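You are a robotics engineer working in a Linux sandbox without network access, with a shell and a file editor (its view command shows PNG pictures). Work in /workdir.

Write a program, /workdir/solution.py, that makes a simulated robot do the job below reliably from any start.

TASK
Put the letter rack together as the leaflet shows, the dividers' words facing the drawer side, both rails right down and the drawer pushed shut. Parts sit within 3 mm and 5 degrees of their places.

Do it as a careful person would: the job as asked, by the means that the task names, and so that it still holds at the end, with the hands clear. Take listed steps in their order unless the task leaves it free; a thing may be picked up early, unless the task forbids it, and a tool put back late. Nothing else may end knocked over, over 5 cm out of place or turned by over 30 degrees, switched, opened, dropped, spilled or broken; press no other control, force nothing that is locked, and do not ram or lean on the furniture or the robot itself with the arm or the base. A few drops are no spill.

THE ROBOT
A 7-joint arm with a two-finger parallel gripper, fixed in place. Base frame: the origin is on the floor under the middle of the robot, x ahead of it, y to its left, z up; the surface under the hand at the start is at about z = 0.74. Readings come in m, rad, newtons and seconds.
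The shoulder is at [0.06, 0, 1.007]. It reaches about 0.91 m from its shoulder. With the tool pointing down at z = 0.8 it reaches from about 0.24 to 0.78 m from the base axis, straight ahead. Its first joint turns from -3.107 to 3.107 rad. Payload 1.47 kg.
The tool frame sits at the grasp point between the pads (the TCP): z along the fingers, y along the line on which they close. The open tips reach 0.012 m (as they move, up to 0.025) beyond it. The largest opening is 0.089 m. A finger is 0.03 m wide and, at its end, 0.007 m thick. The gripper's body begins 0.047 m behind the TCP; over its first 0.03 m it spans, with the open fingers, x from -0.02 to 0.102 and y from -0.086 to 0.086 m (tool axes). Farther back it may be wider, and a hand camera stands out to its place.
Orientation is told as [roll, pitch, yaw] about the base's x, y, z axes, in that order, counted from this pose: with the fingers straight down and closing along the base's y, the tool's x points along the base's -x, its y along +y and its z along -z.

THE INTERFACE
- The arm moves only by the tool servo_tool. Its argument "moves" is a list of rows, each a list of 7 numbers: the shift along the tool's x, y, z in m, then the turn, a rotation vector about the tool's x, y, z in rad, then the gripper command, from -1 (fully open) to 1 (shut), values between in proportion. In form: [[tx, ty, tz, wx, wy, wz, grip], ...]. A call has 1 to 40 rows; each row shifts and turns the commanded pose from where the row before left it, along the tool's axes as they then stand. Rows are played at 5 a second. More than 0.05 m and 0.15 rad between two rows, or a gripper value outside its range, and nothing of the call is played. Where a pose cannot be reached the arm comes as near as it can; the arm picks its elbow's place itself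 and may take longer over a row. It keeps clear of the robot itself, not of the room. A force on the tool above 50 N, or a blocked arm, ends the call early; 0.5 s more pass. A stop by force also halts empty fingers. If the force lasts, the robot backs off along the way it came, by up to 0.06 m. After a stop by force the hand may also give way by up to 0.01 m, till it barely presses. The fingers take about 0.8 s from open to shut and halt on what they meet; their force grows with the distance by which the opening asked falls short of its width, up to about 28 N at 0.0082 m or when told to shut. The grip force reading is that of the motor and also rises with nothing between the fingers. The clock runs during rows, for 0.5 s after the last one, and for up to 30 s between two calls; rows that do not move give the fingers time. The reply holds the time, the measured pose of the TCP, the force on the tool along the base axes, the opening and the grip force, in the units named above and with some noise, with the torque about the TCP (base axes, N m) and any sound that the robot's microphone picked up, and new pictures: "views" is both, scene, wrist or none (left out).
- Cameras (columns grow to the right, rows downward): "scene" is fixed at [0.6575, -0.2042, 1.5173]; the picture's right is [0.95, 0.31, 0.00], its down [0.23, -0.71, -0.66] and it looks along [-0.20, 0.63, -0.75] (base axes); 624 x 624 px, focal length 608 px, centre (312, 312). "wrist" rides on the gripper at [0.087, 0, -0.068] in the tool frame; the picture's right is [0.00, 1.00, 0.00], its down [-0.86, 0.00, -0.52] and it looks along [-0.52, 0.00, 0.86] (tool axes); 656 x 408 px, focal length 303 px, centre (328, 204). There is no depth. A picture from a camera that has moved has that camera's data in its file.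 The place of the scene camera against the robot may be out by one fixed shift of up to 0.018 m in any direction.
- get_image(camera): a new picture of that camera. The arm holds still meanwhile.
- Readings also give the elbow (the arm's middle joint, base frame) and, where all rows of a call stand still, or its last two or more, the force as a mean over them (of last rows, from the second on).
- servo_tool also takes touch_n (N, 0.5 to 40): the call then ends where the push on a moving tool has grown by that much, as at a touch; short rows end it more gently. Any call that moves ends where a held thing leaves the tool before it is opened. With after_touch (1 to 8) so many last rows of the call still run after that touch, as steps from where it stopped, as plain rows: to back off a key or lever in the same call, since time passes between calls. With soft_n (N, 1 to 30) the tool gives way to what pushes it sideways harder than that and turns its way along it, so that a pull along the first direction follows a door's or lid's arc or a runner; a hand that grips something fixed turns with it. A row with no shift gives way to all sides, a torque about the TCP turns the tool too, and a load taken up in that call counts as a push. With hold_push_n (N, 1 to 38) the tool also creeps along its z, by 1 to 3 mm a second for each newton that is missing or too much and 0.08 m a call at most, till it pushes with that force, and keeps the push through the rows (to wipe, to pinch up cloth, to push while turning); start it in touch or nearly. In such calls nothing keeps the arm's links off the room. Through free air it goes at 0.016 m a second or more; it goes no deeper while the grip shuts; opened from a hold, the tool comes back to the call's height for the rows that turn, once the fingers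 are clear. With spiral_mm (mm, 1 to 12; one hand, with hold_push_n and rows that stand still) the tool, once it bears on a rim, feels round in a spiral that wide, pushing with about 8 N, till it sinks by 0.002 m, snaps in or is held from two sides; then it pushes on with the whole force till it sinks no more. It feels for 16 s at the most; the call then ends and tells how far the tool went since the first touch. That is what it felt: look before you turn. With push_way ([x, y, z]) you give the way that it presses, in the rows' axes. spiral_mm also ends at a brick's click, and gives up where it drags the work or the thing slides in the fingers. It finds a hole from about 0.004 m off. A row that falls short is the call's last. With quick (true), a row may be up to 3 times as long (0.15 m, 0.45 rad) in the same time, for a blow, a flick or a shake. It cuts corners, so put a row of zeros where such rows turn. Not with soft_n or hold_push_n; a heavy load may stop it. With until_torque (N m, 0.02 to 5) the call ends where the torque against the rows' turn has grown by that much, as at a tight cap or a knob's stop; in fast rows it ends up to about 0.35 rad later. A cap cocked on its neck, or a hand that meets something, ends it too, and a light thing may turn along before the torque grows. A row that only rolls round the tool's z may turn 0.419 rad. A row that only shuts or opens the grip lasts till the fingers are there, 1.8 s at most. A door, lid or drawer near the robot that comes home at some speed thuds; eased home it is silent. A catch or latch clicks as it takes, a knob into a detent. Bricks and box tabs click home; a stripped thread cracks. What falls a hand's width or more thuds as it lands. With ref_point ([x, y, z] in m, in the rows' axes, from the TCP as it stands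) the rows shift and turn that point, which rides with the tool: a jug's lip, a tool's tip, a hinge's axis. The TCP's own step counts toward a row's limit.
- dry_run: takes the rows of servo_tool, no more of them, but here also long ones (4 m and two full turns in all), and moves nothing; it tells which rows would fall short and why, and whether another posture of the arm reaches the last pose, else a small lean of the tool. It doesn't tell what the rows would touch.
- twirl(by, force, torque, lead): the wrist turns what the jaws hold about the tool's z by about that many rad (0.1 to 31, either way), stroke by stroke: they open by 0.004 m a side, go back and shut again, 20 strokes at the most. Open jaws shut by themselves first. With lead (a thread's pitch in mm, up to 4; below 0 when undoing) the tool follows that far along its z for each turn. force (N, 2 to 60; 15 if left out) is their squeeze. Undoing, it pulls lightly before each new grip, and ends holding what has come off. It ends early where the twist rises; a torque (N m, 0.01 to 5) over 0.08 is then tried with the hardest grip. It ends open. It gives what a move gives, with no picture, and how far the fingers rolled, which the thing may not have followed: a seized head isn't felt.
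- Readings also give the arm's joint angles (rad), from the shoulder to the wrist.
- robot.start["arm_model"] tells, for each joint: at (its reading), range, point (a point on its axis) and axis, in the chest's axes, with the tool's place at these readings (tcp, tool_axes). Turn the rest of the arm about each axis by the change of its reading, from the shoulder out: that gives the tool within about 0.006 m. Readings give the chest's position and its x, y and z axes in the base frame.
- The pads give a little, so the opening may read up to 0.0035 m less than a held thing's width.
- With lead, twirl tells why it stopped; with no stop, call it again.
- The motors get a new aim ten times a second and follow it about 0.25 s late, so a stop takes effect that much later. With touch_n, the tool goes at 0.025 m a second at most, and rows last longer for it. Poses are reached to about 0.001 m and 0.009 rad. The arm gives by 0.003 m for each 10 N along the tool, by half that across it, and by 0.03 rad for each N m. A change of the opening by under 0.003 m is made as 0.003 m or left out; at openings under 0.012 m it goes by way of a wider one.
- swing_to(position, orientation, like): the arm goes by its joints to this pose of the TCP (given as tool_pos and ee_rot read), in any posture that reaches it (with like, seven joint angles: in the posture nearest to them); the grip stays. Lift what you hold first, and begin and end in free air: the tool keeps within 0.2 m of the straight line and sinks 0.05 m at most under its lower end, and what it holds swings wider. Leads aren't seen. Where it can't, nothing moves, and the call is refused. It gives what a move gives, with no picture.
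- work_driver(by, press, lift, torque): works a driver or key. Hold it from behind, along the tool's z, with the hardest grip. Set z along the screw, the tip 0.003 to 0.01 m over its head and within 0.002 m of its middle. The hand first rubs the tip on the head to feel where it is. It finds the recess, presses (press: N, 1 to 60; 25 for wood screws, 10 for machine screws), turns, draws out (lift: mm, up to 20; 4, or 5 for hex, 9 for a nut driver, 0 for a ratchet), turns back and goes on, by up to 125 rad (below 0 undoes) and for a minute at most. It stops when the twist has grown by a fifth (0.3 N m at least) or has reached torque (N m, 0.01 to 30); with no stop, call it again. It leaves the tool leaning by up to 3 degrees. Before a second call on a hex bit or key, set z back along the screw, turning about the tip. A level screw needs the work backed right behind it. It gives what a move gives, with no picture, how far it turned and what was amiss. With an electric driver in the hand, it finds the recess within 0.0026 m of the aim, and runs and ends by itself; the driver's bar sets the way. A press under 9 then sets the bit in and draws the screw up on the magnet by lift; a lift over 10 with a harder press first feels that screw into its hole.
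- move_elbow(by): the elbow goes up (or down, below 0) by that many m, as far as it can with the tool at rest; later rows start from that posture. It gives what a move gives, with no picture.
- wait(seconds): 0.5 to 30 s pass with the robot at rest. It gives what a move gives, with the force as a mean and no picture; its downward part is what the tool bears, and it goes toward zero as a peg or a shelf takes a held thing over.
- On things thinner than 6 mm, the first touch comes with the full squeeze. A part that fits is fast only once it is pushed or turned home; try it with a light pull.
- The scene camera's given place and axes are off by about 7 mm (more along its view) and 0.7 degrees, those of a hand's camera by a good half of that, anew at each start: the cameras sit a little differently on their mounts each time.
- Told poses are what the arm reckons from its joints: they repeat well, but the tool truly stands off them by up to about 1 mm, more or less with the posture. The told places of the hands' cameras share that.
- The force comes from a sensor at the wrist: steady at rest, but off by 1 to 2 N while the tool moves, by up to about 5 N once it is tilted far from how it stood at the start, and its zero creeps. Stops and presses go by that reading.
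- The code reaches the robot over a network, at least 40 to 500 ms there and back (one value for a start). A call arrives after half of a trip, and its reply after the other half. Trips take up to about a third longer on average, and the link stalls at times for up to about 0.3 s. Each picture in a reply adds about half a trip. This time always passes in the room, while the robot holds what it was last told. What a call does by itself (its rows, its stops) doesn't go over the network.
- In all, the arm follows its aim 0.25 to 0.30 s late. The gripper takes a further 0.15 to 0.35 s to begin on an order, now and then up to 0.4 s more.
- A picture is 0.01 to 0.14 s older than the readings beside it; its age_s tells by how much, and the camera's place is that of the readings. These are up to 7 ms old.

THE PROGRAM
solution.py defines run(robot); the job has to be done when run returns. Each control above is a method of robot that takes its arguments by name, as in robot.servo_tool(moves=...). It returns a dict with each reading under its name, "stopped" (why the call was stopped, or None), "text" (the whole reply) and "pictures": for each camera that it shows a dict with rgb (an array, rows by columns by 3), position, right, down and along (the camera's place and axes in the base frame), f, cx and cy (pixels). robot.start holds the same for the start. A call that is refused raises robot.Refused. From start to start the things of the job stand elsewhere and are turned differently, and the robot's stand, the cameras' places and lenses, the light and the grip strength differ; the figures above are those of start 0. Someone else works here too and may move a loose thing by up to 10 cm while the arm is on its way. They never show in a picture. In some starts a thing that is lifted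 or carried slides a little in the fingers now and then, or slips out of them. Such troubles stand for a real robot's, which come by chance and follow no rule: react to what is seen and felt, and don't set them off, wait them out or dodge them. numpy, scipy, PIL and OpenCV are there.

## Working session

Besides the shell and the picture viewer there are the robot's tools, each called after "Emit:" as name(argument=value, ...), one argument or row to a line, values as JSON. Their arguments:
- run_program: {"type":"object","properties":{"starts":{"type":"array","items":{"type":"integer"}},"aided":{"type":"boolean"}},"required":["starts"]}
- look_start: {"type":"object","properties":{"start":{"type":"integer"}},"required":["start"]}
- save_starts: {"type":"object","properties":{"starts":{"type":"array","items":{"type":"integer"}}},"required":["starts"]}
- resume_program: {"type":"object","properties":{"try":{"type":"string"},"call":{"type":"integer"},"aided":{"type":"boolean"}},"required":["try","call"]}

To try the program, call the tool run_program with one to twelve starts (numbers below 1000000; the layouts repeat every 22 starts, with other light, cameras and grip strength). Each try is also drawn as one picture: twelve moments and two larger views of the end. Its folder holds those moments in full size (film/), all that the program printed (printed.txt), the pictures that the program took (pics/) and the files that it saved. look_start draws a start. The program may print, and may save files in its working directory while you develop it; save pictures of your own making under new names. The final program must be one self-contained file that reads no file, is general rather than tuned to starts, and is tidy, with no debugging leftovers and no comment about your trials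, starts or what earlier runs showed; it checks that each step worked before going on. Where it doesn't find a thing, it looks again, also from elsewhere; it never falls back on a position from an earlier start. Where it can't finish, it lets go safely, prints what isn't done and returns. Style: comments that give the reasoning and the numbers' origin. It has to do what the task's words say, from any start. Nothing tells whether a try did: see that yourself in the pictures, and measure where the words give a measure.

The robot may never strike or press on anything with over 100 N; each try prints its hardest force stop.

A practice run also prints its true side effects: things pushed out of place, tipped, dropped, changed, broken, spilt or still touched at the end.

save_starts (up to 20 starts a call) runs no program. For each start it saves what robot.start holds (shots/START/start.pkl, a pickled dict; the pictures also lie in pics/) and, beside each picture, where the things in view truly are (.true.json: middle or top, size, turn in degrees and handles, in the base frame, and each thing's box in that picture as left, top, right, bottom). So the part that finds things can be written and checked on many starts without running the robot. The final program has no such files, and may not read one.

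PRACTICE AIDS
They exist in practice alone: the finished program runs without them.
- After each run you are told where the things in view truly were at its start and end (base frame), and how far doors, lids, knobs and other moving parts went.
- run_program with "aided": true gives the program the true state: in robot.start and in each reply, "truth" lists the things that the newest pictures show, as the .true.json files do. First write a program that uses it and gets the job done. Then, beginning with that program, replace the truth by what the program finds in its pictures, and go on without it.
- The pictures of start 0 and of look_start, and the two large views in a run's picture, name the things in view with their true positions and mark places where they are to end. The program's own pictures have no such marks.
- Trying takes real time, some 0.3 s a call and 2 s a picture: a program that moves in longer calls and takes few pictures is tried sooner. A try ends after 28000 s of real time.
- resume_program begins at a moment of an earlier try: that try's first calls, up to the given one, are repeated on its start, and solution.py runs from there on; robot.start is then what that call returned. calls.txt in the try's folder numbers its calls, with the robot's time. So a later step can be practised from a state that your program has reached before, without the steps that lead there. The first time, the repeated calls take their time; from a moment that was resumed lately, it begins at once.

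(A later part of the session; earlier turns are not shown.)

```bash
cd /workdir && cat src/h_handling.py
```

```text
# ----------------------------------------------------------------------------
# What all parts have in common: taking one, setting it up, and easing it in.
# ----------------------------------------------------------------------------

ENOUGH_ROOM = 5 * MM                          # poses are known to about 1 mm
STEEPEST = 68 * DEG                           # leaning farther, the wrist comes down among the things
BY_EDGES = np.array([2 * MM, 2 * MM, 0.5 * MM, 1 * DEG, 0.5 * DEG, 5 * DEG])


class Handling(Setup):
    def __init__(self, robot):
        super().__init__(robot)
        self.width = 0.0                      # of the load, between the pads
        self.fetched = False                  # whether it was taken to be put in, or only to be set up
        self.refuge = None                    # where it can be set down if no better place is found
        self.failed = []                      # the hand's poses where setting up or down went wrong

    # -- choosing a hold ------------------------------------------------------

    def clearance(self, tools, opening, part):
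        """The room that the bare hand has at some poses, or -1 if it cannot get there."""
        if not all(self.arm.reaches(T) for T in tools):
            return -1.0
        return min(self.room(T, opening, [part], ENOUGH_ROOM) for T in tools)

    def room_to_take(self, part, at, hold):
        # The last 3 mm down are felt for, so the fingers may come that near to a floor.
        pick, opening = shift(z=3 * MM) @ at @ hold.pose, min(hold.width + APPROACH, FULL_OPENING)
        tried = any(abs((pick - T) * [0.1, 0.1, 0.1, 1]).max() < 25 * MM for T in self.failed)
        if tried or self.arm.folded(pick @ shift(z=-60 * MM)):
            return -1.0
        room = self.clearance([pick, pick @ shift(z=-32 * MM), shift(z=17 * MM) @ pick], opening, part)
        return part.shape.apart(hand_shape(round(opening / MM)), hold.pose, room)

    def room_to_leave(self, part, seat, hold):
        tool = self.base.at @ part.short @ seat @ hold.pose
        return self.clearance([tool, shift(z=50 * MM) @ tool], hold.width + RELEASE, part)

    def choose(self, part, at):
        """A grasp that suits both the part at a pose and one of its seats: the first with
        enough room, else the roomiest, else None."""
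        best, most = None, 0.0
        for hold in part.grasps:
            room = self.room_to_take(part, at, hold)
            if room > most:
                room = min(room, max(self.room_to_leave(part, seat, hold) for seat in part.seats))
            if room > most:
                best, most = hold, room
            if most == ENOUGH_ROOM:
                break
        self.most = most #D
        return best

    def holds_toward(self, part, at, rest):
        """The holds that can turn a part from a pose to an attitude, the most upright first."""
        def lean(hold):
            return max(tilt(T @ hold.pose @ OUTWARD) for T in (at, rest))
        return (hold for hold in sorted(part.holds, key=lean)
                if lean(hold) < STEEPEST and self.room_to_take(part, at, hold) > 3 * MM)

    def resting_place(self, part, hold, stage, rest):
        """A pose on the free table to which a part can be brought by a hold, and from
        which it can be taken on to the next stage; else None."""
        arm = self.arm
        if tilt(rest @ hold.pose @ OUTWARD) > STEEPEST:
            return None
        here = part.place(arm.tool)
        room = self.floor.room([(t.at, t.shape) for t in self.standing([part])])
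        spots = self.floor.points[::5, ::5].reshape(-1, 3)
        # Best are 0.11 m of room all round, and 0.4 to 0.55 m from the shoulder, where
        # the hand can lean to any side.
        cost = (0.1 * size(spots - here[:3, 3]) - room(flat(spots)).clip(max=0.11)
                + 0.5 * (abs(abs(flat(spots - arm.shoulder)) - 0.475) - 0.075).clip(0))
        attitude = arm.to_polar(here @ hold.pose)[3:]
        for spot in spots[np.argsort(cost)[:10]]:
            places = [shift(*spot) @ turn(z=yaw * DEG) @ rest for yaw in range(0, 360, 20)]
            for at in sorted(places, key=lambda T: size(arm.to_polar(T @ hold.pose)[3:] - attitude / 2)):
                if (room(flat(carry(at, part.shape.bounds.corners))).min() > 25 * MM
                        and self.room_to_take(part, at, hold) > (1 if part.held else 3) * MM
                        and self.goes_on(part, at, stage)):
                    return at
        return None

    def goes_on(self, part, at, stage):
        if stage == 0:
            return self.choose(part, at) is not None
        return any(any(self.holds_toward(part, at, rest)) for nearer, rest in part.rests if nearer < stage)

    # -- taking and leaving ---------------------------------------------------

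    def inspect(self, part, hold):
        """Measure a part from two sides just before it is taken. Gives the views."""
        arm, views = self.arm, []
        arm.open_to(hold.width + APPROACH)
        aside = min((shift(y=y, z=-0.11) for y in (-0.09, 0.09)),
                    key=lambda T: abs(arm.slack(part.at @ hold.pose @ T) - 0.25))
        for offset in (aside, shift(z=-0.07)):
            goal = self.within_reach(part.at @ hold.pose @ offset)
            while self.room(goal, arm.opening) < 12 * MM:
                goal = self.within_reach(shift(z=10 * MM) @ goal)
            self.travel(goal)
            views.append(self.look())
            if self.measure(part, views, self.leeway(part), 0.72) < 0.58:
                self.lose(part)
                raise Trouble(f"the {part.name} is not where it was")
        return views

    def take(self, part, hold, run_up=35 * MM):
        arm = self.arm
        goal = part.at @ hold.pose
        if not arm.feel(goal @ shift(z=-run_up), goal) and size((arm.tool - goal)[:3, 3]) > 3 * MM:
            self.lose(part)
            raise Trouble(f"the fingers met something at the {part.name}")
        arm.open_to(0)
        self.width, self.refuge, self.askew = hold.width, part.at, False
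        print(f"  took {part.name}: opening {arm.opening / MM:.1f}", arm.force, between(goal, arm.tool) / UNITS) #D
        if not self.grips():
            self.lose(part)
            raise Trouble(f"the fingers missed the {part.name}")
        # The pads centre and square the part; the other ways it stays as it stood.
        astray = between(goal, arm.tool) * [1, 0, 1, 0, 1, 0]
        part.at, part.held = inverse(hold.pose @ step(astray)), True

    def grips(self):
        """Whether the opening suits the load; the pads give by up to 3.5 mm."""
        return max(self.width - 4 * MM, 1 * MM) < self.arm.opening < self.width + 2 * MM

    def lift(self, part):
        self.waiting.pop(part, None)
        if not self.arm.nudge(18 * MM * UP, pace=4 * MM):
            raise Trouble(f"the {part.name} did not come up ({self.arm.stopped})")

    def let_go(self, part):
        self.arm.open_to(self.width + RELEASE)
        part.at, part.held = part.place(self.arm.tool), False

    def withdraw(self, distance=60 * MM):
        self.arm.move(self.within_reach(self.arm.aim @ shift(z=-distance)), pace=10 * MM)

    def set_up(self, part):
        """Take a part that has fallen, or stands where no grasp suits, by the hold that
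        brings it nearest to standing upright on the free table."""
        for stage, rest in part.rests:
            for hold in islice(self.holds_toward(part, part.at, rest), 8):
                place = self.resting_place(part, hold, stage, rest)
                if place is not None:
                    print(f"  set up: stage {stage} width {hold.width / MM:.0f}", hold.pose[:3, 3] / MM, self.arm.to_polar(part.at @ hold.pose)) #D
                    self.failed.append(part.at @ hold.pose)
                    views = self.inspect(part, hold)
                    if part is not self.cup or self.tell_ends(views):
                        self.take(part, hold)
                        self.refuge, self.askew, self.fetched = place, True, False
                        self.lift(part)
                    self.failed.pop()
                    return
        self.failed.clear()
        # The rack's tall dividers keep the hand from what lies at their foot.
        middle = carry(part.at, part.shape.skin).mean(0)
        hemmed = self.base.shape.apart(part.shape, inverse(self.base.at) @ part.at, 60 * MM) < 60 * MM
        if hemmed and self.pulls < MOST_PULLS and self.bring_base(shunned=middle):
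            self.unsure = True
            return
        self.push_out(part)
        self.lose(part)
        raise Trouble(f"the hand could not get at the {part.name}")

    def shoves(self, part):
        """The level shifts that nothing blocks, those first that bring a part out into the open."""
        others = self.standing([part])
        room = self.floor.room([(t.at, t.shape) for t in others])
        skin = carry(part.at, part.shape.skin)

        def gap(way):
            return min(t.shape.gap(carry(inverse(t.at), skin + way), 0) for t in others)

        found = []
        for angle in np.arange(36) * 10 * DEG:
            for length in np.arange(10, 170, 10) * MM:
                way = carry(turn(z=angle), [length, 0, 0])
                if gap(way) < gap(0) - 1.5 * MM or not self.floor.bears(flat(skin.mean(0) + 1.2 * way)):
                    break
                out = self.arm.bearing(skin.mean(0) + way)[1]
                merit = (room(flat(skin + way)).clip(0, 50 * MM).mean() - 0.3 * max(0, abs(out - 0.48) - 0.1)
                         - 0.1 * abs(length - 50 * MM))
                found += [(merit, way)] * int(length > 25 * MM)
        return [way for _, way in sorted(found, key=lambda entry: -entry[0])]

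    def push_out(self, part):
        """Where no hold can be had, push a part along with the shut fingers."""
        arm, skin = self.arm, carry(part.at, part.shape.skin)
        leans = sorted(product(np.arange(-3, 4) * 0.2, repeat=2), key=size)
        attitudes = [(*lean, spin) for lean in leans for spin in range(-2, 3)]
        for way in self.shoves(part)[:60:2]:
            # The tips come down 20 mm behind the part, in line with its middle.
            ahead = flat(skin - skin.mean(0)) / flat(way / size(way))
            rear = skin[np.argmin(ahead.real + 3 * abs(ahead.imag).clip(8 * MM) + skin[:, 2])]
            run = 20 * MM * way / size(way)
            for pin in self.pins(rear - run + 4.5 * MM * UP, attitudes):
                if self.clear_run(pin, way + run, [part]):
                    print("  push out", way / MM, (rear[2] - self.table) / MM, arm.to_polar(pin)) #D
                    arm.open_to(0)
                    self.travel(shift(z=25 * MM) @ pin)
                    arm.rest()
                    if not arm.feel(shift(z=-6 * MM) @ pin, force=3, pace=2 * MM):
                        arm.nudge(1.5 * MM * UP)
                    arm.feel(shift(*way + run / 2) @ arm.aim, force=5)
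                    print("  pushed", (arm.tool - pin)[:3, 3] / MM, arm.stopped, arm.force - arm.free_force) #D
                    part.at = shift(*(arm.tool - pin)[:2, 3]) @ part.at
                    return

    def set_down(self, part):
        """Stand the load on the table, where it comes level and can be measured afresh."""
        arm, hold = self.arm, Hold(inverse(part.at), self.width)
        places = (self.resting_place(part, hold, stage, rest) for stage, rest in part.rests)
        at = next((place for place in places if place is not None), self.refuge)
        self.failed.append(at @ hold.pose)
        print("  set down at", at[:3, 3], tilt(at) / DEG, arm.to_polar(at @ hold.pose)) #D
        self.travel(shift(z=45 * MM) @ at @ hold.pose)
        by_edges = abs(hold.pose[2, 1]) > 0.9
        if by_edges:
            # Held by its edges, a board may sag, and on its end it falls at 2.5 degrees.
            grip = shift(*carry(hold.pose, [0, 0, 20 * MM]))
            sags = [grip @ turn(z=angle * DEG) @ inverse(grip) for angle in sorted(range(-15, 16, 3), key=abs)]
            self.measure(part, [self.look()], BY_EDGES, 0.8, sags)
        goal = at @ inverse(part.at)
        arm.feel(shift(z=35 * MM) @ goal)
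        arm.rest()
        # Held otherwise, a part that has sagged turns in the pads till it stands square.
        touched = not arm.feel(shift(z=-25 * MM) @ goal, force=3 if by_edges else 7, pace=2 * MM)
        print("  set down", between(at, part.place(arm.tool)) / UNITS, arm.force - arm.free_force) #D
        if not (touched and self.grips()):
            raise Trouble(f"the {part.name} did not meet the table")
        self.failed.pop()
        self.let_go(part)
        sag = (part.at - at)[2, 3]
        part.at = shift(z=-sag) @ part.at
        if not by_edges:
            # Between the open fingers a board settles but cannot fall; a new grip steadies it.
            self.take(part, hold, run_up=0)
            if self.fetched and abs(sag) > 2 * MM:
                # It had only slid, and now it is held as it should be.
                return self.lift(part)
            self.let_go(part)
        self.unsure = True
        self.withdraw()

    # -- putting in -----------------------------------------------------------

    def seat_for(self, part):
        """Of the held part's like seats, the roomiest, and of those the least turn away."""
        hold, spin = Hold(inverse(part.at), self.width), self.arm.to_polar(self.arm.aim)[5]
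        return max(part.seats, key=lambda seat: (self.room_to_leave(part, seat, hold),
                                                 -abs(self.arm.to_polar(self.hand_for(part, seat))[5] - spin)))

    def hand_for(self, part, place):
        """The tool's pose that puts the held part at a pose in the base's frame."""
        return self.base.at @ place @ inverse(part.at)

    def off(self, part, place):
        """How far (mm, degrees) a part is from a pose in the base's frame."""
        target = self.base.at @ place
        return between(target, part.place(self.arm.tool) if part.held else part.like(target)) / UNITS

    def measure_base(self, views):
        self.base.at = levelled(self.base.at, self.table)
        if self.measure(self.base, views, AGAIN, 0.72) < 0.45:
            self.lose(self.base)
            raise Trouble("the base is not where it was")

    def sight(self, part):
        """Measure the held part and the base in one picture, so that the errors of the
        camera and of the arm cancel between them."""
        views, taken = [self.look()], part.at
        order = [1, 0, 2, 4, 3, 5] if part is self.drawer else slice(None)
        share, sag = self.eyes.fit({part: HELD[order]}, views)[0], 0
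        # A board is seen edge on, which hardly shows whether it has sagged; that is felt later.
        if part in (self.drawer, self.cup):
            firm, part.at = part.at, taken
            slid = self.measure(part, views, SLID[order], 1, [shift(z=-mm * MM) for mm in range(0, 25, 4)])
            if slid > share + 0.08 and between(taken, part.at)[2] < -1 * MM:
                share, sag = slid, -between(taken, part.at)[2]
            else:
                part.at = firm
        print(f"    sight {share:.2f} sag {sag / MM:.1f}") #D
        if not self.grips() or share < 0.35 or sag > 10 * MM:
            raise Trouble(f"the {part.name} has slid in the fingers")
        self.measure_base(views)

    def line_up(self, part, place, point, axes):
        """Bring the held part to a pose on the base, with a point of it (mm) exactly
        right along the base's axes that are named."""
        arm = self.arm
        self.travel(shift(z=35 * MM) @ self.hand_for(part, place))
        self.sight(part)
        if not arm.feel(shift(z=30 * MM) @ self.hand_for(part, place),
                        shift(z=4 * MM) @ self.hand_for(part, place), force=4):
            raise Trouble(f"the {part.name} was stopped on its way down")
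        self.sight(part)
        if not arm.trim(self.hand_for(part, place), carry(self.base.at @ place, np.array(point) * MM),
                        self.base.at[:3, axes].T):
            raise Trouble(f"the {part.name} was stopped near its place")

    def ease_in(self, part, way, distance, slides, force=3):
        """Advance the held part along way. Where it bears on a rim with that force, keep
        a light push and slide it aside (mm, in the base's axes) until the push goes."""
        arm = self.arm
        goal = shift(*distance * way) @ arm.aim
        if arm.feel(goal, force=force, pace=1 * MM) and arm.push(way) < force - 1.5:
            return
        left = max(0.0, (goal[:3, 3] - arm.aim[:3, 3]) @ way)
        slides, slide, push = iter(slides), np.zeros(3), 0
        # From about 9 N on the base would be dragged along.
        while self.grips() and size(arm.force - arm.free_force) < 9:
            if push < 2:
                left = max(0.0, left - 1 * MM)
            else:
                slide = next(slides, None)
                if slide is None:
                    break
            aside = self.base.at[:3, :3] @ slide * MM
            if not arm.move(shift(*aside - left * way) @ goal, pace=0.5 * MM, rest=2):
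                break
            push = arm.push(way)
            print(f"    left {left / MM:.1f} push {push:.1f} slide {slide}", arm.force - arm.free_force) #D
            if left == 0 and push < 1.5:
                return
        raise Trouble(f"the {part.name} does not find its way in")

    def in_place(self, part):
        """Within the task's 3 mm and 5 degrees, with some kept back for the error of looking."""
        miss = self.off(part, part.seats[0])
        return size(miss[:3]) < 2.5 and size(miss[3:]) < 3.5

    def check(self, part, views):
        """Look whether a part that was let go is in its place."""
        self.seats.pop(part, None)
        part.at = self.base.at @ part.seats[0]
        self.measure_base(views)
        part.at = self.base.at @ part.seats[0]
        share = self.eyes.fit({part: SEATED / 4}, views)[0]
        print(f"  CHECK {part.name} {share:.2f}", self.off(part, part.seats[0])) #D
        if share < 0.4 or not self.in_place(part):
            self.lose(part)
            raise Trouble(f"the {part.name} is not in its place")
        self.seats[part] = part.seats[0]
```

```bash
cd /workdir && cat src/f_bench.py src/g_setup.py
```

```text
# ----------------------------------------------------------------------------
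# The bench: what stands where, how to find it, and how to get round it.
# ----------------------------------------------------------------------------

TABLE = 0.74                                  # the table's height, as the task gives it
RACK_TOP = 0.175                              # the tallest divider ends 164 mm above it
HIGH = TABLE + 0.35                           # where the hand may swing freely
TOPPLED = 6 * DEG                             # a standing divider has up to 3 degrees of play

# An edge fit finds a thing from 2 or 3 mm off; these starts widen that to 10 mm or 4 degrees.
ROUND_ABOUT = [shift(radius * MM * np.cos(angle), radius * MM * np.sin(angle)) @ turn(z=yaw * DEG)
               for radius, count, yaws in ((0, 1, [0]), (4, 6, [0, 3, -3]), (8, 12, [0]))
               for yaw in yaws for angle in np.arange(count) * 2 * np.pi / count]
# A board's long edges fit wherever it is along its length, so there it may be farther off.
ROUND_ABOUT += [shift(sign * x * MM) for x in (12, 16, 20, 24) for sign in (1, -1)]


class Bench:
    def __init__(self, robot):
        self.arm = Arm(robot)
        self.eyes = Eyes(robot.start["pictures"]["wrist"], self.arm.tool)
        self.wood = self.floor = None
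        self.table = TABLE
        # The scene camera is aimed at the work, which tells where to look first.
        scene = robot.start["pictures"]["scene"]
        way = np.array(scene["along"])
        self.ahead = self.arm.bearing(scene["position"] + way * (TABLE - scene["position"][2]) / way[2])[0]
        self.middle = self.arm.radial(self.ahead, 0.55, TABLE)[:3, 3]

        rail, tray = rail_shape(), tray_shape()
        self.base = Thing("base", base_shape())
        self.dividers = [make_divider(colour, y) for colour, y in zip(DIVIDER_TOPS, SLOT_YS)]
        self.rails = [make_rail(name, rail, x) for name, x in zip(("first rail", "second rail"), RAIL_XS)]
        self.drawer, self.cup = make_drawer(), make_cup()
        self.trays = [Thing("divider tray", tray), Thing("fittings tray", tray)]
        self.parts = [*self.dividers, *self.rails, self.drawer, self.cup]         # in the leaflet's order
        self.things = self.eyes.things = [self.base, *self.parts, *self.trays]
        self.seats = self.base.riders         # the parts that are in their places
        self.waiting = {}                     # the dividers that are in their tray, with their poses on it
        self.read = set()                     # the dividers whose words are known to be on the -y face
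        self.unsure = False                   # whether things may have moved unseen
        self.askew = False                    # whether the load may have moved in the fingers

    @property
    def load(self):
        return next((part for part in self.parts if part.held), None)

    @property
    def next_part(self):
        return self.load or next((part for part in self.parts if part not in self.seats), None)

    def lose(self, thing):
        """Note that a thing has to be looked for, round the place where it was."""
        if thing.at is not None:
            thing.last = thing.place(self.arm.tool)[:3, 3]
        thing.at, thing.held = None, False
        self.read.discard(thing)

    def standing(self, spare=()):
        """The things that are known to be on the table, but for the spared ones."""
        return [t for t in self.things if t.at is not None and not t.held and t not in spare]

    # -- getting about --------------------------------------------------------

    def room(self, tool, opening, spare=(), limit=20 * MM):
        """The least gap between the hand with its load and all else but the spared things."""
        moving = [(tool, hand_shape(round(opening / MM)))]
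        moving += [(tool @ t.at, t.shape) for t in self.things if t.held and t not in spare]
        for place, shape in moving:
            limit = min(limit, carry(place, shape.skin)[:, 2].min() - self.table)
            for thing in self.standing(spare):
                limit = thing.shape.apart(shape, inverse(thing.at) @ place, limit)
        return limit

    def lowest(self, tool):
        """The height over the table of the lowest point of the hand and its load."""
        shapes = [(tool, hand_shape(0))] + [(tool @ t.at, t.shape) for t in self.things if t.held]
        return min(carry(place, shape.skin)[:, 2].min() for place, shape in shapes) - self.table

    def raised(self, polar, z):
        """The same polar pose at another height, moved in or out until it is within reach."""
        polar = np.r_[polar[:2], z, polar[3:]]
        while self.arm.folded(self.arm.from_polar(polar)):
            polar[1] += 5 * MM
        while self.arm.slack(self.arm.from_polar(polar)) < 6 * MM and polar[1] > 0.3:
            polar[1] -= 5 * MM
        return polar

    def within_reach(self, T):
        polar = self.arm.to_polar(T)
        return self.arm.from_polar(self.raised(polar, polar[2]))

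    def routes(self, start, end, levels):
        """Ways between two polar poses: at each level direct, or round a corner."""
        for level in levels:
            up, down = self.raised(start, max(level, start[2])), self.raised(end, max(level, end[2]))
            for turning, drawing in ((0.5, 0.5), (0.7, 0), (1, 0), (0.3, 1), (0, 1)):
                corner = up + (down - up) * [turning, drawing, 1, 0.5, 0.5, drawing]
                stops = [start, up, self.raised(corner, max(up[2], down[2])), down, end]
                path = []
                for a, b in zip(stops, stops[1:]):
                    # Rows of 25 mm or 0.12 rad at most, the arc round the shoulder included.
                    count = int(np.ceil(size((b - a) * [0.7, 1, 1, 0.25, 0.25, 0.22]) / 0.025))
                    path += [self.arm.from_polar(a + (b - a) * (k + 1) / count) for k in range(count)]
                yield path

    def route(self, goal):
        """A free way to a pose. Things may have been moved unseen, so the empty hand goes
        far only above everything. A load is carried no higher than it has to be."""
        arm = self.arm
        change = between(arm.aim, goal)
        level = min(arm.aim[2, 3], goal[2, 3])
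        far = size(change[:3]) > 0.13 or size(change[3:]) > 0.5
        if far and not self.load or self.unsure or any(thing.at is None for thing in self.things):
            level = max(T[2, 3] + RACK_TOP + 5 * MM - self.lowest(T) for T in (arm.aim, goal))
        # A load that has slid may hang 25 mm lower than is known.
        margin = (45 if self.load and self.askew else 20) * MM
        ends = [(T, self.room(T, arm.opening, limit=margin) - 1.5 * MM) for T in (arm.aim, goal)]

        def free(T):
            """The ends may be tight; from there on the gap has to grow."""
            needed = min(margin, *(room + 0.3 * size((T - end)[:2, 3]) for end, room in ends))
            return arm.slack(T) > 2 * MM and self.room(T, arm.opening, limit=margin) >= needed

        for path in self.routes(arm.to_polar(arm.aim), arm.to_polar(goal), level + 0.003 * np.arange(10) ** 2):
            if all(map(free, path)):
                return path
        raise Trouble("there is no free way for the hand")

    def travel(self, goal):
        """Go to a pose. Down among the things, or with a load, the hand feels its way."""
        arm, path = self.arm, self.route(goal)
        if path and not arm.can_follow(path):
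            # Leaning far out and back again, the wrist can flip over; a swing undoes that.
            print("  UNWIND", np.array(arm.reply["joint angles"]), arm.to_polar(goal)) #D
            self.rise()
            arm.unwind(HIGH)
            path = self.route(goal)
            if not arm.can_follow(path):
                raise Trouble("the arm's joints do not allow the way")
        for wary, stretch in groupby(path, lambda T: bool(self.load) or self.lowest(T) < RACK_TOP):
            if not (arm.feel(*stretch, force=8, pace=35 * MM) if wary else arm.move(*stretch, pace=35 * MM)):
                self.unsure = "left the tool" not in arm.stopped
                raise Trouble(f"the hand was stopped on its way ({arm.stopped})")

    def rise(self):
        """Go straight up, out of everything's way."""
        self.arm.move(self.within_reach(shift(z=max(0, HIGH - self.arm.aim[2, 3])) @ self.arm.aim))

    # -- looking --------------------------------------------------------------

    def look(self):
        self.arm.rest(views="wrist")
        view = View(self.arm.reply["pictures"]["wrist"], self.arm.tool, self.arm.opening)
        return view if self.wood is None else view.balance(self.wood)

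    def viewpoint(self, point, distance, spin, lean):
        """The tool's pose that has the point in the picture, clear of the fingers and their
        load. They lean outward by lean, or by as much more as the reach demands."""
        direction, out = self.arm.bearing(point)
        in_hand = carry(self.eyes.lens, distance * np.array([0.45 * bool(self.load), -0.1, 1]))
        for extra in np.arange(0, 0.9, 0.05):
            goal = self.arm.from_polar([direction, out, point[2], 0, -lean - extra, spin]) @ shift(*-in_hand)
            if self.arm.slack(goal) > 20 * MM:
                break
        return self.within_reach(shift(z=max(0, RACK_TOP + 5 * MM - self.lowest(goal))) @ goal)

    def look_at(self, point, distance, spin=0.0, lean=0.0):
        self.travel(self.viewpoint(point, distance, spin, lean))
        return self.look()

    def look_from(self, point, distance, side):
        """A picture of a point, with the camera as far to one side of it as it can get."""
        goals = [self.viewpoint(point, distance, spin, lean)
                 for spin in np.arange(-2.4, 2.5, 0.3) for lean in (0, 0.2)]
        goals = [T for T in goals if self.arm.bearing(T[:3, 3])[1] > 0.27]
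        self.travel(max(goals, key=lambda T: (T @ self.eyes.lens)[:3, 3] @ side))
        return self.look()

    def look_round(self, point, distance, spins):
        """Pictures of a point from several sides, beginning with the nearest."""
        spin = self.arm.to_polar(self.arm.aim)[5]
        return [self.look_at(point, distance, each) for each in sorted(spins, reverse=bool(spin > 0))]

    def survey(self, distance=0.68):
        """Three pictures of the table, side by side, from high enough to clear all on it."""
        start = self.arm.bearing(self.arm.tool[:3, 3])[0]
        views = []
        for offset in sorted((-0.5, 0.0, 0.5), reverse=bool(start > self.ahead)):
            point = self.arm.radial(self.ahead + offset, distance, self.table)[:3, 3]
            views.append(self.look_at(point, 0.44, lean=0.6))
        if self.wood is None:
            # The middle rows of these pictures show mostly bare table.
            self.wood = np.median(np.concatenate([v.raw[200:300, 220:440].reshape(-1, 3) for v in views]), 0)
        return [view.balance(self.wood) for view in views]

    # -- finding --------------------------------------------------------------

    def footings(self, thing):
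        """The heights (mm) at which a thing may stand, its usual one first."""
        if thing not in self.parts:
            return [0]
        return [TRAY_FLOOR + (thing in self.dividers), 0, BASE_TOP - RECESS_DEPTH]

    def leeway(self, thing):
        if tilt(thing.at) > TOPPLED:
            return ANYHOW / 3
        return UPRIGHT if thing in self.dividers + self.rails else STANDING

    def upright_guesses(self, thing, views, middle, reach, footings, tries=3):
        """Poses, with their scores, in which a thing may stand round middle."""
        twins = [t for t in self.standing([thing]) if t.shape is thing.shape]
        guesses = []
        for footing in footings:
            level = np.r_[middle[:2], self.table + footing * MM]
            for place, score in self.eyes.search(thing.shape, views, level, reach, tries + len(twins)):
                if score > 0.2 and all(size(place[:2, 3] - twin.at[:2, 3]) > 15 * MM for twin in twins):
                    guesses.append((place, score))
        # Dividers hide much of the base, but the first of them tells where it is.
        for rider, seat in list(thing.riders.items())[:1]:
            for place, score in self.upright_guesses(rider, views, middle, reach + 0.06, [seat[2, 3] / MM], 1):
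                guesses += [(place @ turn(z=flip) @ inverse(seat), score) for flip in (0, np.pi)]
        return guesses

    def sunk(self, points):
        """How deep points lie under the table's top, or more than 5 mm inside the base."""
        depth = self.table - points[..., 2]
        if self.base.at is None:
            return depth
        return np.maximum(depth, -self.base.shape.bounds.gap(carry(inverse(self.base.at), points)) - 5 * MM)

    def all_guesses(self, thing, views, middle, reach):
        """The same for a thing that may also have fallen, the likeliest first."""
        guesses = self.upright_guesses(thing, views, middle, reach, self.footings(thing))
        if thing in self.parts:
            masks = [self.floor.mask(view) for view in views]
            guesses += self.eyes.hunt(thing.shape, views, masks, self.floor.space(middle, reach), self.sunk, 12)
        return sorted(guesses, key=lambda guess: -guess[1])

    def confirm(self, thing, views, guesses, leeway=None):
        """Fit each guess to the edges and keep the best, if it is good. True finds have
        shares of 0.7 and more and scores from 0.4; false ones stay under half of that."""
        before, found = thing.at, []
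        for thing.at, score in guesses:
            loose = {thing: self.leeway(thing) if leeway is None else leeway}
            share = self.eyes.fit(loose, views, (6, 4, 3, 2, 1.5))[0]
            # A plain underside fits about as well as the top, but things seldom land upside down.
            found.append((score * (0.7 if tilt(thing.at) > 135 * DEG else 1), share, thing.at))
        # A fit that is half good may have caught on the neighbours of the right edges.
        for score, share, thing.at in sorted(found, key=lambda entry: -entry[1])[:1]:
            if 0.25 < share < 0.65 and leeway is not ROUGH:
                found.append((score, self.measure(thing, views, self.leeway(thing), 0.65), thing.at))
        score, share, thing.at = max(found, key=lambda entry: entry[0] * entry[1], default=(0, 0, None))
        print(f"  confirm {thing.name}: {np.round(sorted(m * q for m, q, _ in found)[:-5:-1], 2)} {score:.2f} {share:.2f}") #D
        if score * share < (0.3 if thing is self.base and not self.seats else 0.22) or share < 0.5:
            thing.at = before
            return False
        return True

    def spot(self, thing, views, middle, reach, tries=3, leeway=None):
        """Search the views for a thing that stands as usual round middle."""
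        guesses = self.upright_guesses(thing, views, middle, reach, self.footings(thing)[:1], tries)
        return self.confirm(thing, views, guesses, leeway)
< truncated lines 266-304 >
...views + rounds)
        # Seen from the robot, the dividers are left of the base, the other parts right.
        direction = self.arm.bearing(self.base.at[:3, 3])[0]
        left, right = (self.arm.radial(direction + side, 0.66, self.table)[:3, 3] for side in (0.5, -0.5))
        tray = self.trays[1]
        # In the second round it is known what hides what.
        for thing in [tray, *self.parts] * 2:
            if thing.at is None:
                inside = thing not in self.dividers and tray.at is not None
                thing.last = left if thing in self.dividers else tray.at[:3, 3] if inside else right
                self.spot(thing, views, thing.last, 0.16 if inside else 0.25)
        self.floor = Floor(self.eyes, views + rounds, self.middle)

    def hints(self, thing):
        """Where to look for a lost thing: where it was, then where a survey suggests."""
        points = [thing.last]
        yield thing.last
        for place, _ in self.all_guesses(thing, self.survey(0.6), self.middle, 0.5):
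            if len(points) < 3 and all(size((place[:3, 3] - point)[:2]) > 0.08 for point in points):
                points.append(place[:3, 3])
                yield points[-1]

    def find(self, thing):
        if not self.load:
            self.arm.open_to(FULL_OPENING)
        for point in self.hints(thing):
            views = self.look_round(np.r_[point[:2], self.table + 30 * MM], 0.36, (-1.8, 0, 1.8))
            guesses = self.all_guesses(thing, views, point, 0.2)
            if self.confirm(thing, views, guesses, ANYHOW if thing in self.parts else STANDING):
                break
        else:
            raise Trouble(f"the {thing.name} is not to be seen")
        print(f"  found {thing.name}", (thing.at[:3, 3] - thing.last) / MM, (thing.at[2, 3] - self.table) / MM, tilt(thing.at) / DEG) #D
        if tilt(thing.at) < TOPPLED / 2:
            thing.at = levelled(thing.at, thing.at[2, 3])
        if thing in self.waiting:
            self.follow(thing)
        if thing is self.cup:
            self.tell_ends(views)

    def tell_ends(self, views):
        """The cup's outline is the same both ways up, but at its open end the rim is a quarter
        brighter than the middle, or more. If that is not the top, turn the cup's pose over
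        and tell that it was wrong."""
        cup, vote = self.cup, 0
        rings = np.array([point for radius in (CUP_R - 1.7, 16) for point, _ in ring(0, 0, 0, radius)]) * MM
        for view in views:
            for sign, end in ((1, cup.at @ shift(z=CUP_TOP * MM)), (-1, cup.at)):
                eye = carry(inverse(end), self.eyes.camera(view)[:3, 3])
                points = carry(end, rings)
                seen = self.eyes.in_sight(view, points, self.things).reshape(2, -1).all(0)
                if sign * eye[2] > 0.25 * size(eye) and seen.mean() > 0.5:
                    rim, middle = sample(view.rgb, self.eyes.project(view, points)[0])[:, 1].reshape(2, -1)
                    print(f"    cup end {sign} facing {abs(eye[2]) / size(eye):.2f} rim {np.log(rim / middle)[seen].mean():.3f}") #D
                    vote += sign * np.clip(np.log(rim / middle)[seen].mean() - 0.1, -0.15, 0.15)
        if vote < 0:
            cup.at = cup.at @ shift(z=CUP_TOP * MM) @ turn(y=np.pi)
        return vote >= 0

    def face_robot(self, part):
        """Of a flat part's two like poses, take the one whose -y side is toward the robot."""
        if part.at[:2, 1] @ (part.at[:2, 3] - self.arm.shoulder[:2]) < 0:
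            part.at = part.at @ turn(z=np.pi)

    def in_tray(self, divider):
        """Whether a divider stands at the height of its tray's grooves."""
        return tilt(divider.at) < TOPPLED and abs((divider.at[2, 3] - self.table) / MM - TRAY_FLOOR - 1) < 3.5

    def place_tray(self):
        """The dividers' tray hardly shows against the table, but it lies under their row,
        with its middle 12 mm behind theirs."""
        row = [divider for divider in self.dividers if self.in_tray(divider)] or self.dividers
        self.face_robot(row[0])
        middle = np.mean([divider.at[:2, 3] for divider in row], 0)
        tray = self.trays[0]
        tray.at = shift(*middle, self.table) @ turn(z=heading(row[0].at)) @ shift(y=12 * MM)
        self.waiting = {divider: inverse(tray.at) @ divider.at for divider in row}

    def follow(self, divider):
        """A divider that has moved but still stands in its groove has taken the tray along."""
        tray = self.trays[0]
        expected = tray.at @ self.waiting[divider]
        if not self.in_tray(divider):
            del self.waiting[divider]
        elif size((divider.at - expected)[:2, 3]) > 10 * MM:
            tray.at = levelled(divider.like(expected) @ inverse(self.waiting[divider]), self.table)
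            self.unsure = True

    def review(self):
        """Look whether all things still are where they were."""
        if not self.load:
            self.rise()
            self.arm.unwind(HIGH)
        views = self.survey(0.62)
        self.unsure = False
        for thing in self.standing([*self.seats, self.trays[0]]):
            if self.measure(thing, views, self.leeway(thing), 0.6) < 0.55:
                self.lose(thing)


# ----------------------------------------------------------------------------
# Step 1: the base must stand within easy reach, with room for the drawer.
# ----------------------------------------------------------------------------

UPRIGHT_REACH = 0.695                         # how far out a divider can be lifted upright
MOST_PULLS = 8                                # one or two do as a rule


def floor_plan(xs, ys):
    """An oblong's corners and points along its sides, as places counted from the recess."""
    sides = oblong(xs, ys, 0)
    return flat(np.vstack([along(sides, 30)[0], np.array(sides)[:, 0] * MM]) - RECESS)


BASE_PLAN = floor_plan((-BASE_X, BASE_X), (-BASE_Y, BASE_Y))
# The floor space of the whole drawer in front of its opening, with a finger on each side.
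DRAWER_PLAN = floor_plan((MOUTH_X - 48, MOUTH_X + 48), (-BASE_Y - 108, -BASE_Y))


def trail(facing, way):
    """Where the base's x points after its recess was drawn along a short way. It swings
    like a trailer; 0.1 m is the mean arm of the friction under it."""
    lever = facing * flat(RECESS)
    return facing * np.exp(1j * (lever.conj() * way).imag / (0.1 ** 2 + abs(lever) ** 2))


class Setup(Bench):
    def __init__(self, robot):
        super().__init__(robot)
        self.pulls = 0

    def tray_pull(self):
        """The shift of the dividers' tray that brings all of them within upright reach."""
        bearings = [self.arm.bearing(divider.at[:3, 3]) for divider in self.waiting]
        direction, distance = max(bearings, key=lambda bearing: bearing[1], default=(0, 0))
        return carry(turn(z=direction), [min(0, UPRIGHT_REACH - distance), 0, 0])

    def room_for_base(self, later):
        """The free floor: now, or later, with the next part taken and the dividers' tray drawn in."""
        bodies = [(t.at, t.shape) for t in self.standing([self.base, *self.seats, later and self.next_part])]
        return self.floor.room(bodies + [(shift(*later * self.tray_pull()) @ self.trays[0].at, self.trays[0].shape)])

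    def base_place(self):
        """The recess's place and the base's direction, as arrays of one."""
        return flat(carry(self.base.at, [RECESS])), np.exp([1j * heading(self.base.at)])

    def want_of_room(self, recess, facing, room, margin):
        """By how much (m) places for the base fall short of what the other steps need."""
        body, way = (recess[:, None] + facing[:, None] * plan for plan in (BASE_PLAN, DRAWER_PLAN))
        shoulder = flat(self.arm.shoulder)
        out = abs(way - shoulder)
        # Beyond 0.58 m the leaning hand is near the end of its reach, and the upright one
        # beyond 0.72 m; inside 0.22 m the arm is folded too tightly.
        wants = [abs(body.mean(1) - shoulder) - 0.58, out.max(1) - 0.72, 0.22 - out.min(1),
                 10 * MM - room(body).min(1), 10 * MM - room(way).min(1)]
        # The wrist cannot turn far enough to put the drawer in from the far side.
        away = np.angle(1j * facing / (way.mean(1) - shoulder))
        wants.append(0.1 * (abs(away) - SPIN_LIMIT + 0.2))
        return sum((want + margin).clip(0) for want in wants)

    def cramped(self):
        # A place that was good enough to begin with is not given up for a small want.
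        margin = -8 * MM * bool(self.seats)
        return self.want_of_room(*self.base_place(), self.room_for_base(later=True), margin)[0] > 0

    def plan_pull(self, shunned=None):
        """The first of the fewest straight pulls that bring the base to a roomy place, and
        0.15 m from a shunned point; none at all if it cannot be placed better."""
        now, free = self.room_for_base(later=False), self.room_for_base(later=True)

        def then(places):
            return free(places) if shunned is None else np.minimum(free(places), abs(places - flat(shunned)) - 0.15)

        recess, facing = self.base_place()
        tight = min(now(recess + facing * BASE_PLAN).min(), 12 * MM) - 3 * MM
        first, gone = np.zeros(1, complex), np.zeros(1)
        best = self.want_of_room(recess, facing, then, 20 * MM)[0] - 5 * MM, 0
        ways = 10 * MM * np.exp(1j * np.arange(24) * 15 * DEG)
        for number in range(4):
            way = np.tile(ways, len(recess))
            recess, facing, first, gone = (each.repeat(len(ways)) for each in (recess, facing, first, gone))
            # Pushed backward, a trailer swings out to either side.
            clear, ends = abs(np.angle(way / facing / flat(RECESS))) < 125 * DEG, []
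            for count in range(1, 17):
                recess, facing, gone = recess + way, trail(facing, way), gone + abs(way)
                # The swing is known to about 3 degrees, so the gap has to grow on the way.
                gap = now(recess[:, None] + facing[:, None] * BASE_PLAN).min(1)
                clear &= gap > (tight + 0.08 * gone).clip(max=15 * MM)
                if count % 2 == 0:
                    ends.append([each[clear] for each in (recess, facing, first if number else count * way, gone)])
            recess, facing, first, gone = map(np.concatenate, zip(*ends))
            cost = self.want_of_room(recess, facing, then, 20 * MM) + 0.02 * gone + 5 * MM * number
            # Of ends that are much alike only the best goes on to a further pull.
            order = np.argsort(cost)
            kinds = np.round(recess[order] / 0.02) + 1000 * np.round(np.angle(facing[order]) / 0.15)
            order = order[np.sort(np.unique(kinds, return_index=True)[1])[:400]]
            recess, facing, first, gone = (each[order] for each in (recess, facing, first, gone))
            if len(order) and cost[order[0]] < best[0]:
                best = cost[order[0]], first[0]
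                print(f"  pull {number + 1}: {np.round(first[0] / MM)} cost {best[0] / MM:.0f} gone {gone[0] / MM:.0f}") #D
            if best[0] < 5 * MM * (number + 2):
                break
        return np.array([best[1].real, best[1].imag, 0])

    def bring_base(self, shunned=None):
        """Draw the base along by its recess, with the shut fingers as a pin in it.
        Tells whether there was a better place for it."""
        arm, base = self.arm, self.base
        self.pulls += 1
        way = self.plan_pull(shunned)
        if not way.any():
            return False
        # The tips, 30 by 13 mm, have 14 mm of play across and 8 mm along their width.
        play = 12 * MM * way / size(way)
        floor = carry(base.at, RECESS + (BASE_TOP - RECESS_DEPTH) * MM * UP)
        spins = sorted((np.pi / 2, -np.pi / 2), key=lambda spin: abs(spin - arm.to_polar(arm.aim)[5]))
        pins = self.pins(floor, [(0, -lean, spin) for lean in np.arange(0, 0.7, 0.05) for spin in spins], [base])
        pin = next((pin for pin in pins if self.clear_run(pin, way + play, [base, *self.seats])), None)
        if pin is None:
            raise Trouble("the base is out of reach")
        arm.open_to(0)
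        self.travel(shift(z=25 * MM) @ pin)
        arm.rest()
        touched = not arm.feel(shift(z=-5 * MM) @ pin, force=4, pace=2 * MM)
        print("  pin", touched, (arm.tool[2, 3] - pin[2, 3]) / MM) #D
        if not touched or abs(arm.tool[2, 3] - pin[2, 3]) > RECESS_DEPTH / 2 * MM:
            self.lose(base)
            raise Trouble("the fingers did not find the base's recess")
        self.drag(shift(*way + play) @ pin)
        gone = ((arm.tool - pin)[:3, 3] - play) * [1, 1, 0]
        for _ in range(10):
            facing = np.exp(1j * heading(base.at))
            swing = turn(z=np.angle(trail(facing, flat(gone) / 10) / facing))
            base.at = shift(*gone / 10) @ base.at @ shift(*RECESS) @ swing @ shift(*-RECESS)
        arm.move(shift(*-play / 3 + 5 * MM * UP) @ arm.aim, shift(z=35 * MM) @ arm.aim)
        guess = base.at #D
        view = self.look_at(carry(base.at, [0, 0, BASE_TOP * MM]), 0.3, arm.to_polar(arm.aim)[5])
        if not self.spot(base, [view], base.at[:3, 3], 0.15, 2):
            self.lose(base)
            raise Trouble("the base did not come along")
        print("  against the guess", between(guess, base.at) / UNITS) #D
        return True

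    def pins(self, point, attitudes, spare=()):
        """The poses, of the given leans and spins, in which the shut tips can come down on a point."""
        for attitude in attitudes:
            pin = self.arm.from_polar([*self.arm.bearing(point), point[2], *attitude]) @ shift(z=-tip_length(0))
            # Of leaning tips, one edge comes down first.
            pin = shift(z=point[2] - carry(pin, hand_shape(0).skin)[:, 2].min()) @ pin
            if self.clear_run(pin, 25 * MM * UP, spare):
                yield pin

    def clear_run(self, pin, way, spare):
        """Whether the shut hand can go straight on from a pose, past all but the spared things."""
        path = (shift(*share * way) @ pin for share in np.linspace(0, 1, 2 + int(size(way) / 0.025)))
        return all(self.arm.reaches(T) and self.room(T, 0, spare) > 4 * MM for T in path)

    def drag(self, goal):
        """Pull on to the goal. The recess is shallow, so the tips are kept on its floor, but
        lightly: the harder they press, the more the base judders. It slides at about 10 N;
        a brief jolt is no reason to end, a standstill is."""
        arm = self.arm
        while True:
            start = arm.tool
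            there = arm.move(shift(*(goal - arm.aim)[:2, 3]) @ arm.aim, pace=2.5 * MM, hold_push_n=3, touch_n=25)
            print("    pulled", arm.stopped and arm.stopped[:20], arm.force, (arm.tool - start)[:3, 3] / MM) #D
            arm.aim = arm.tool
            if there or size((arm.tool - start)[:2, 3]) < 2 * MM or abs((arm.tool - goal)[2, 3]) > 5 * MM:
                return
```

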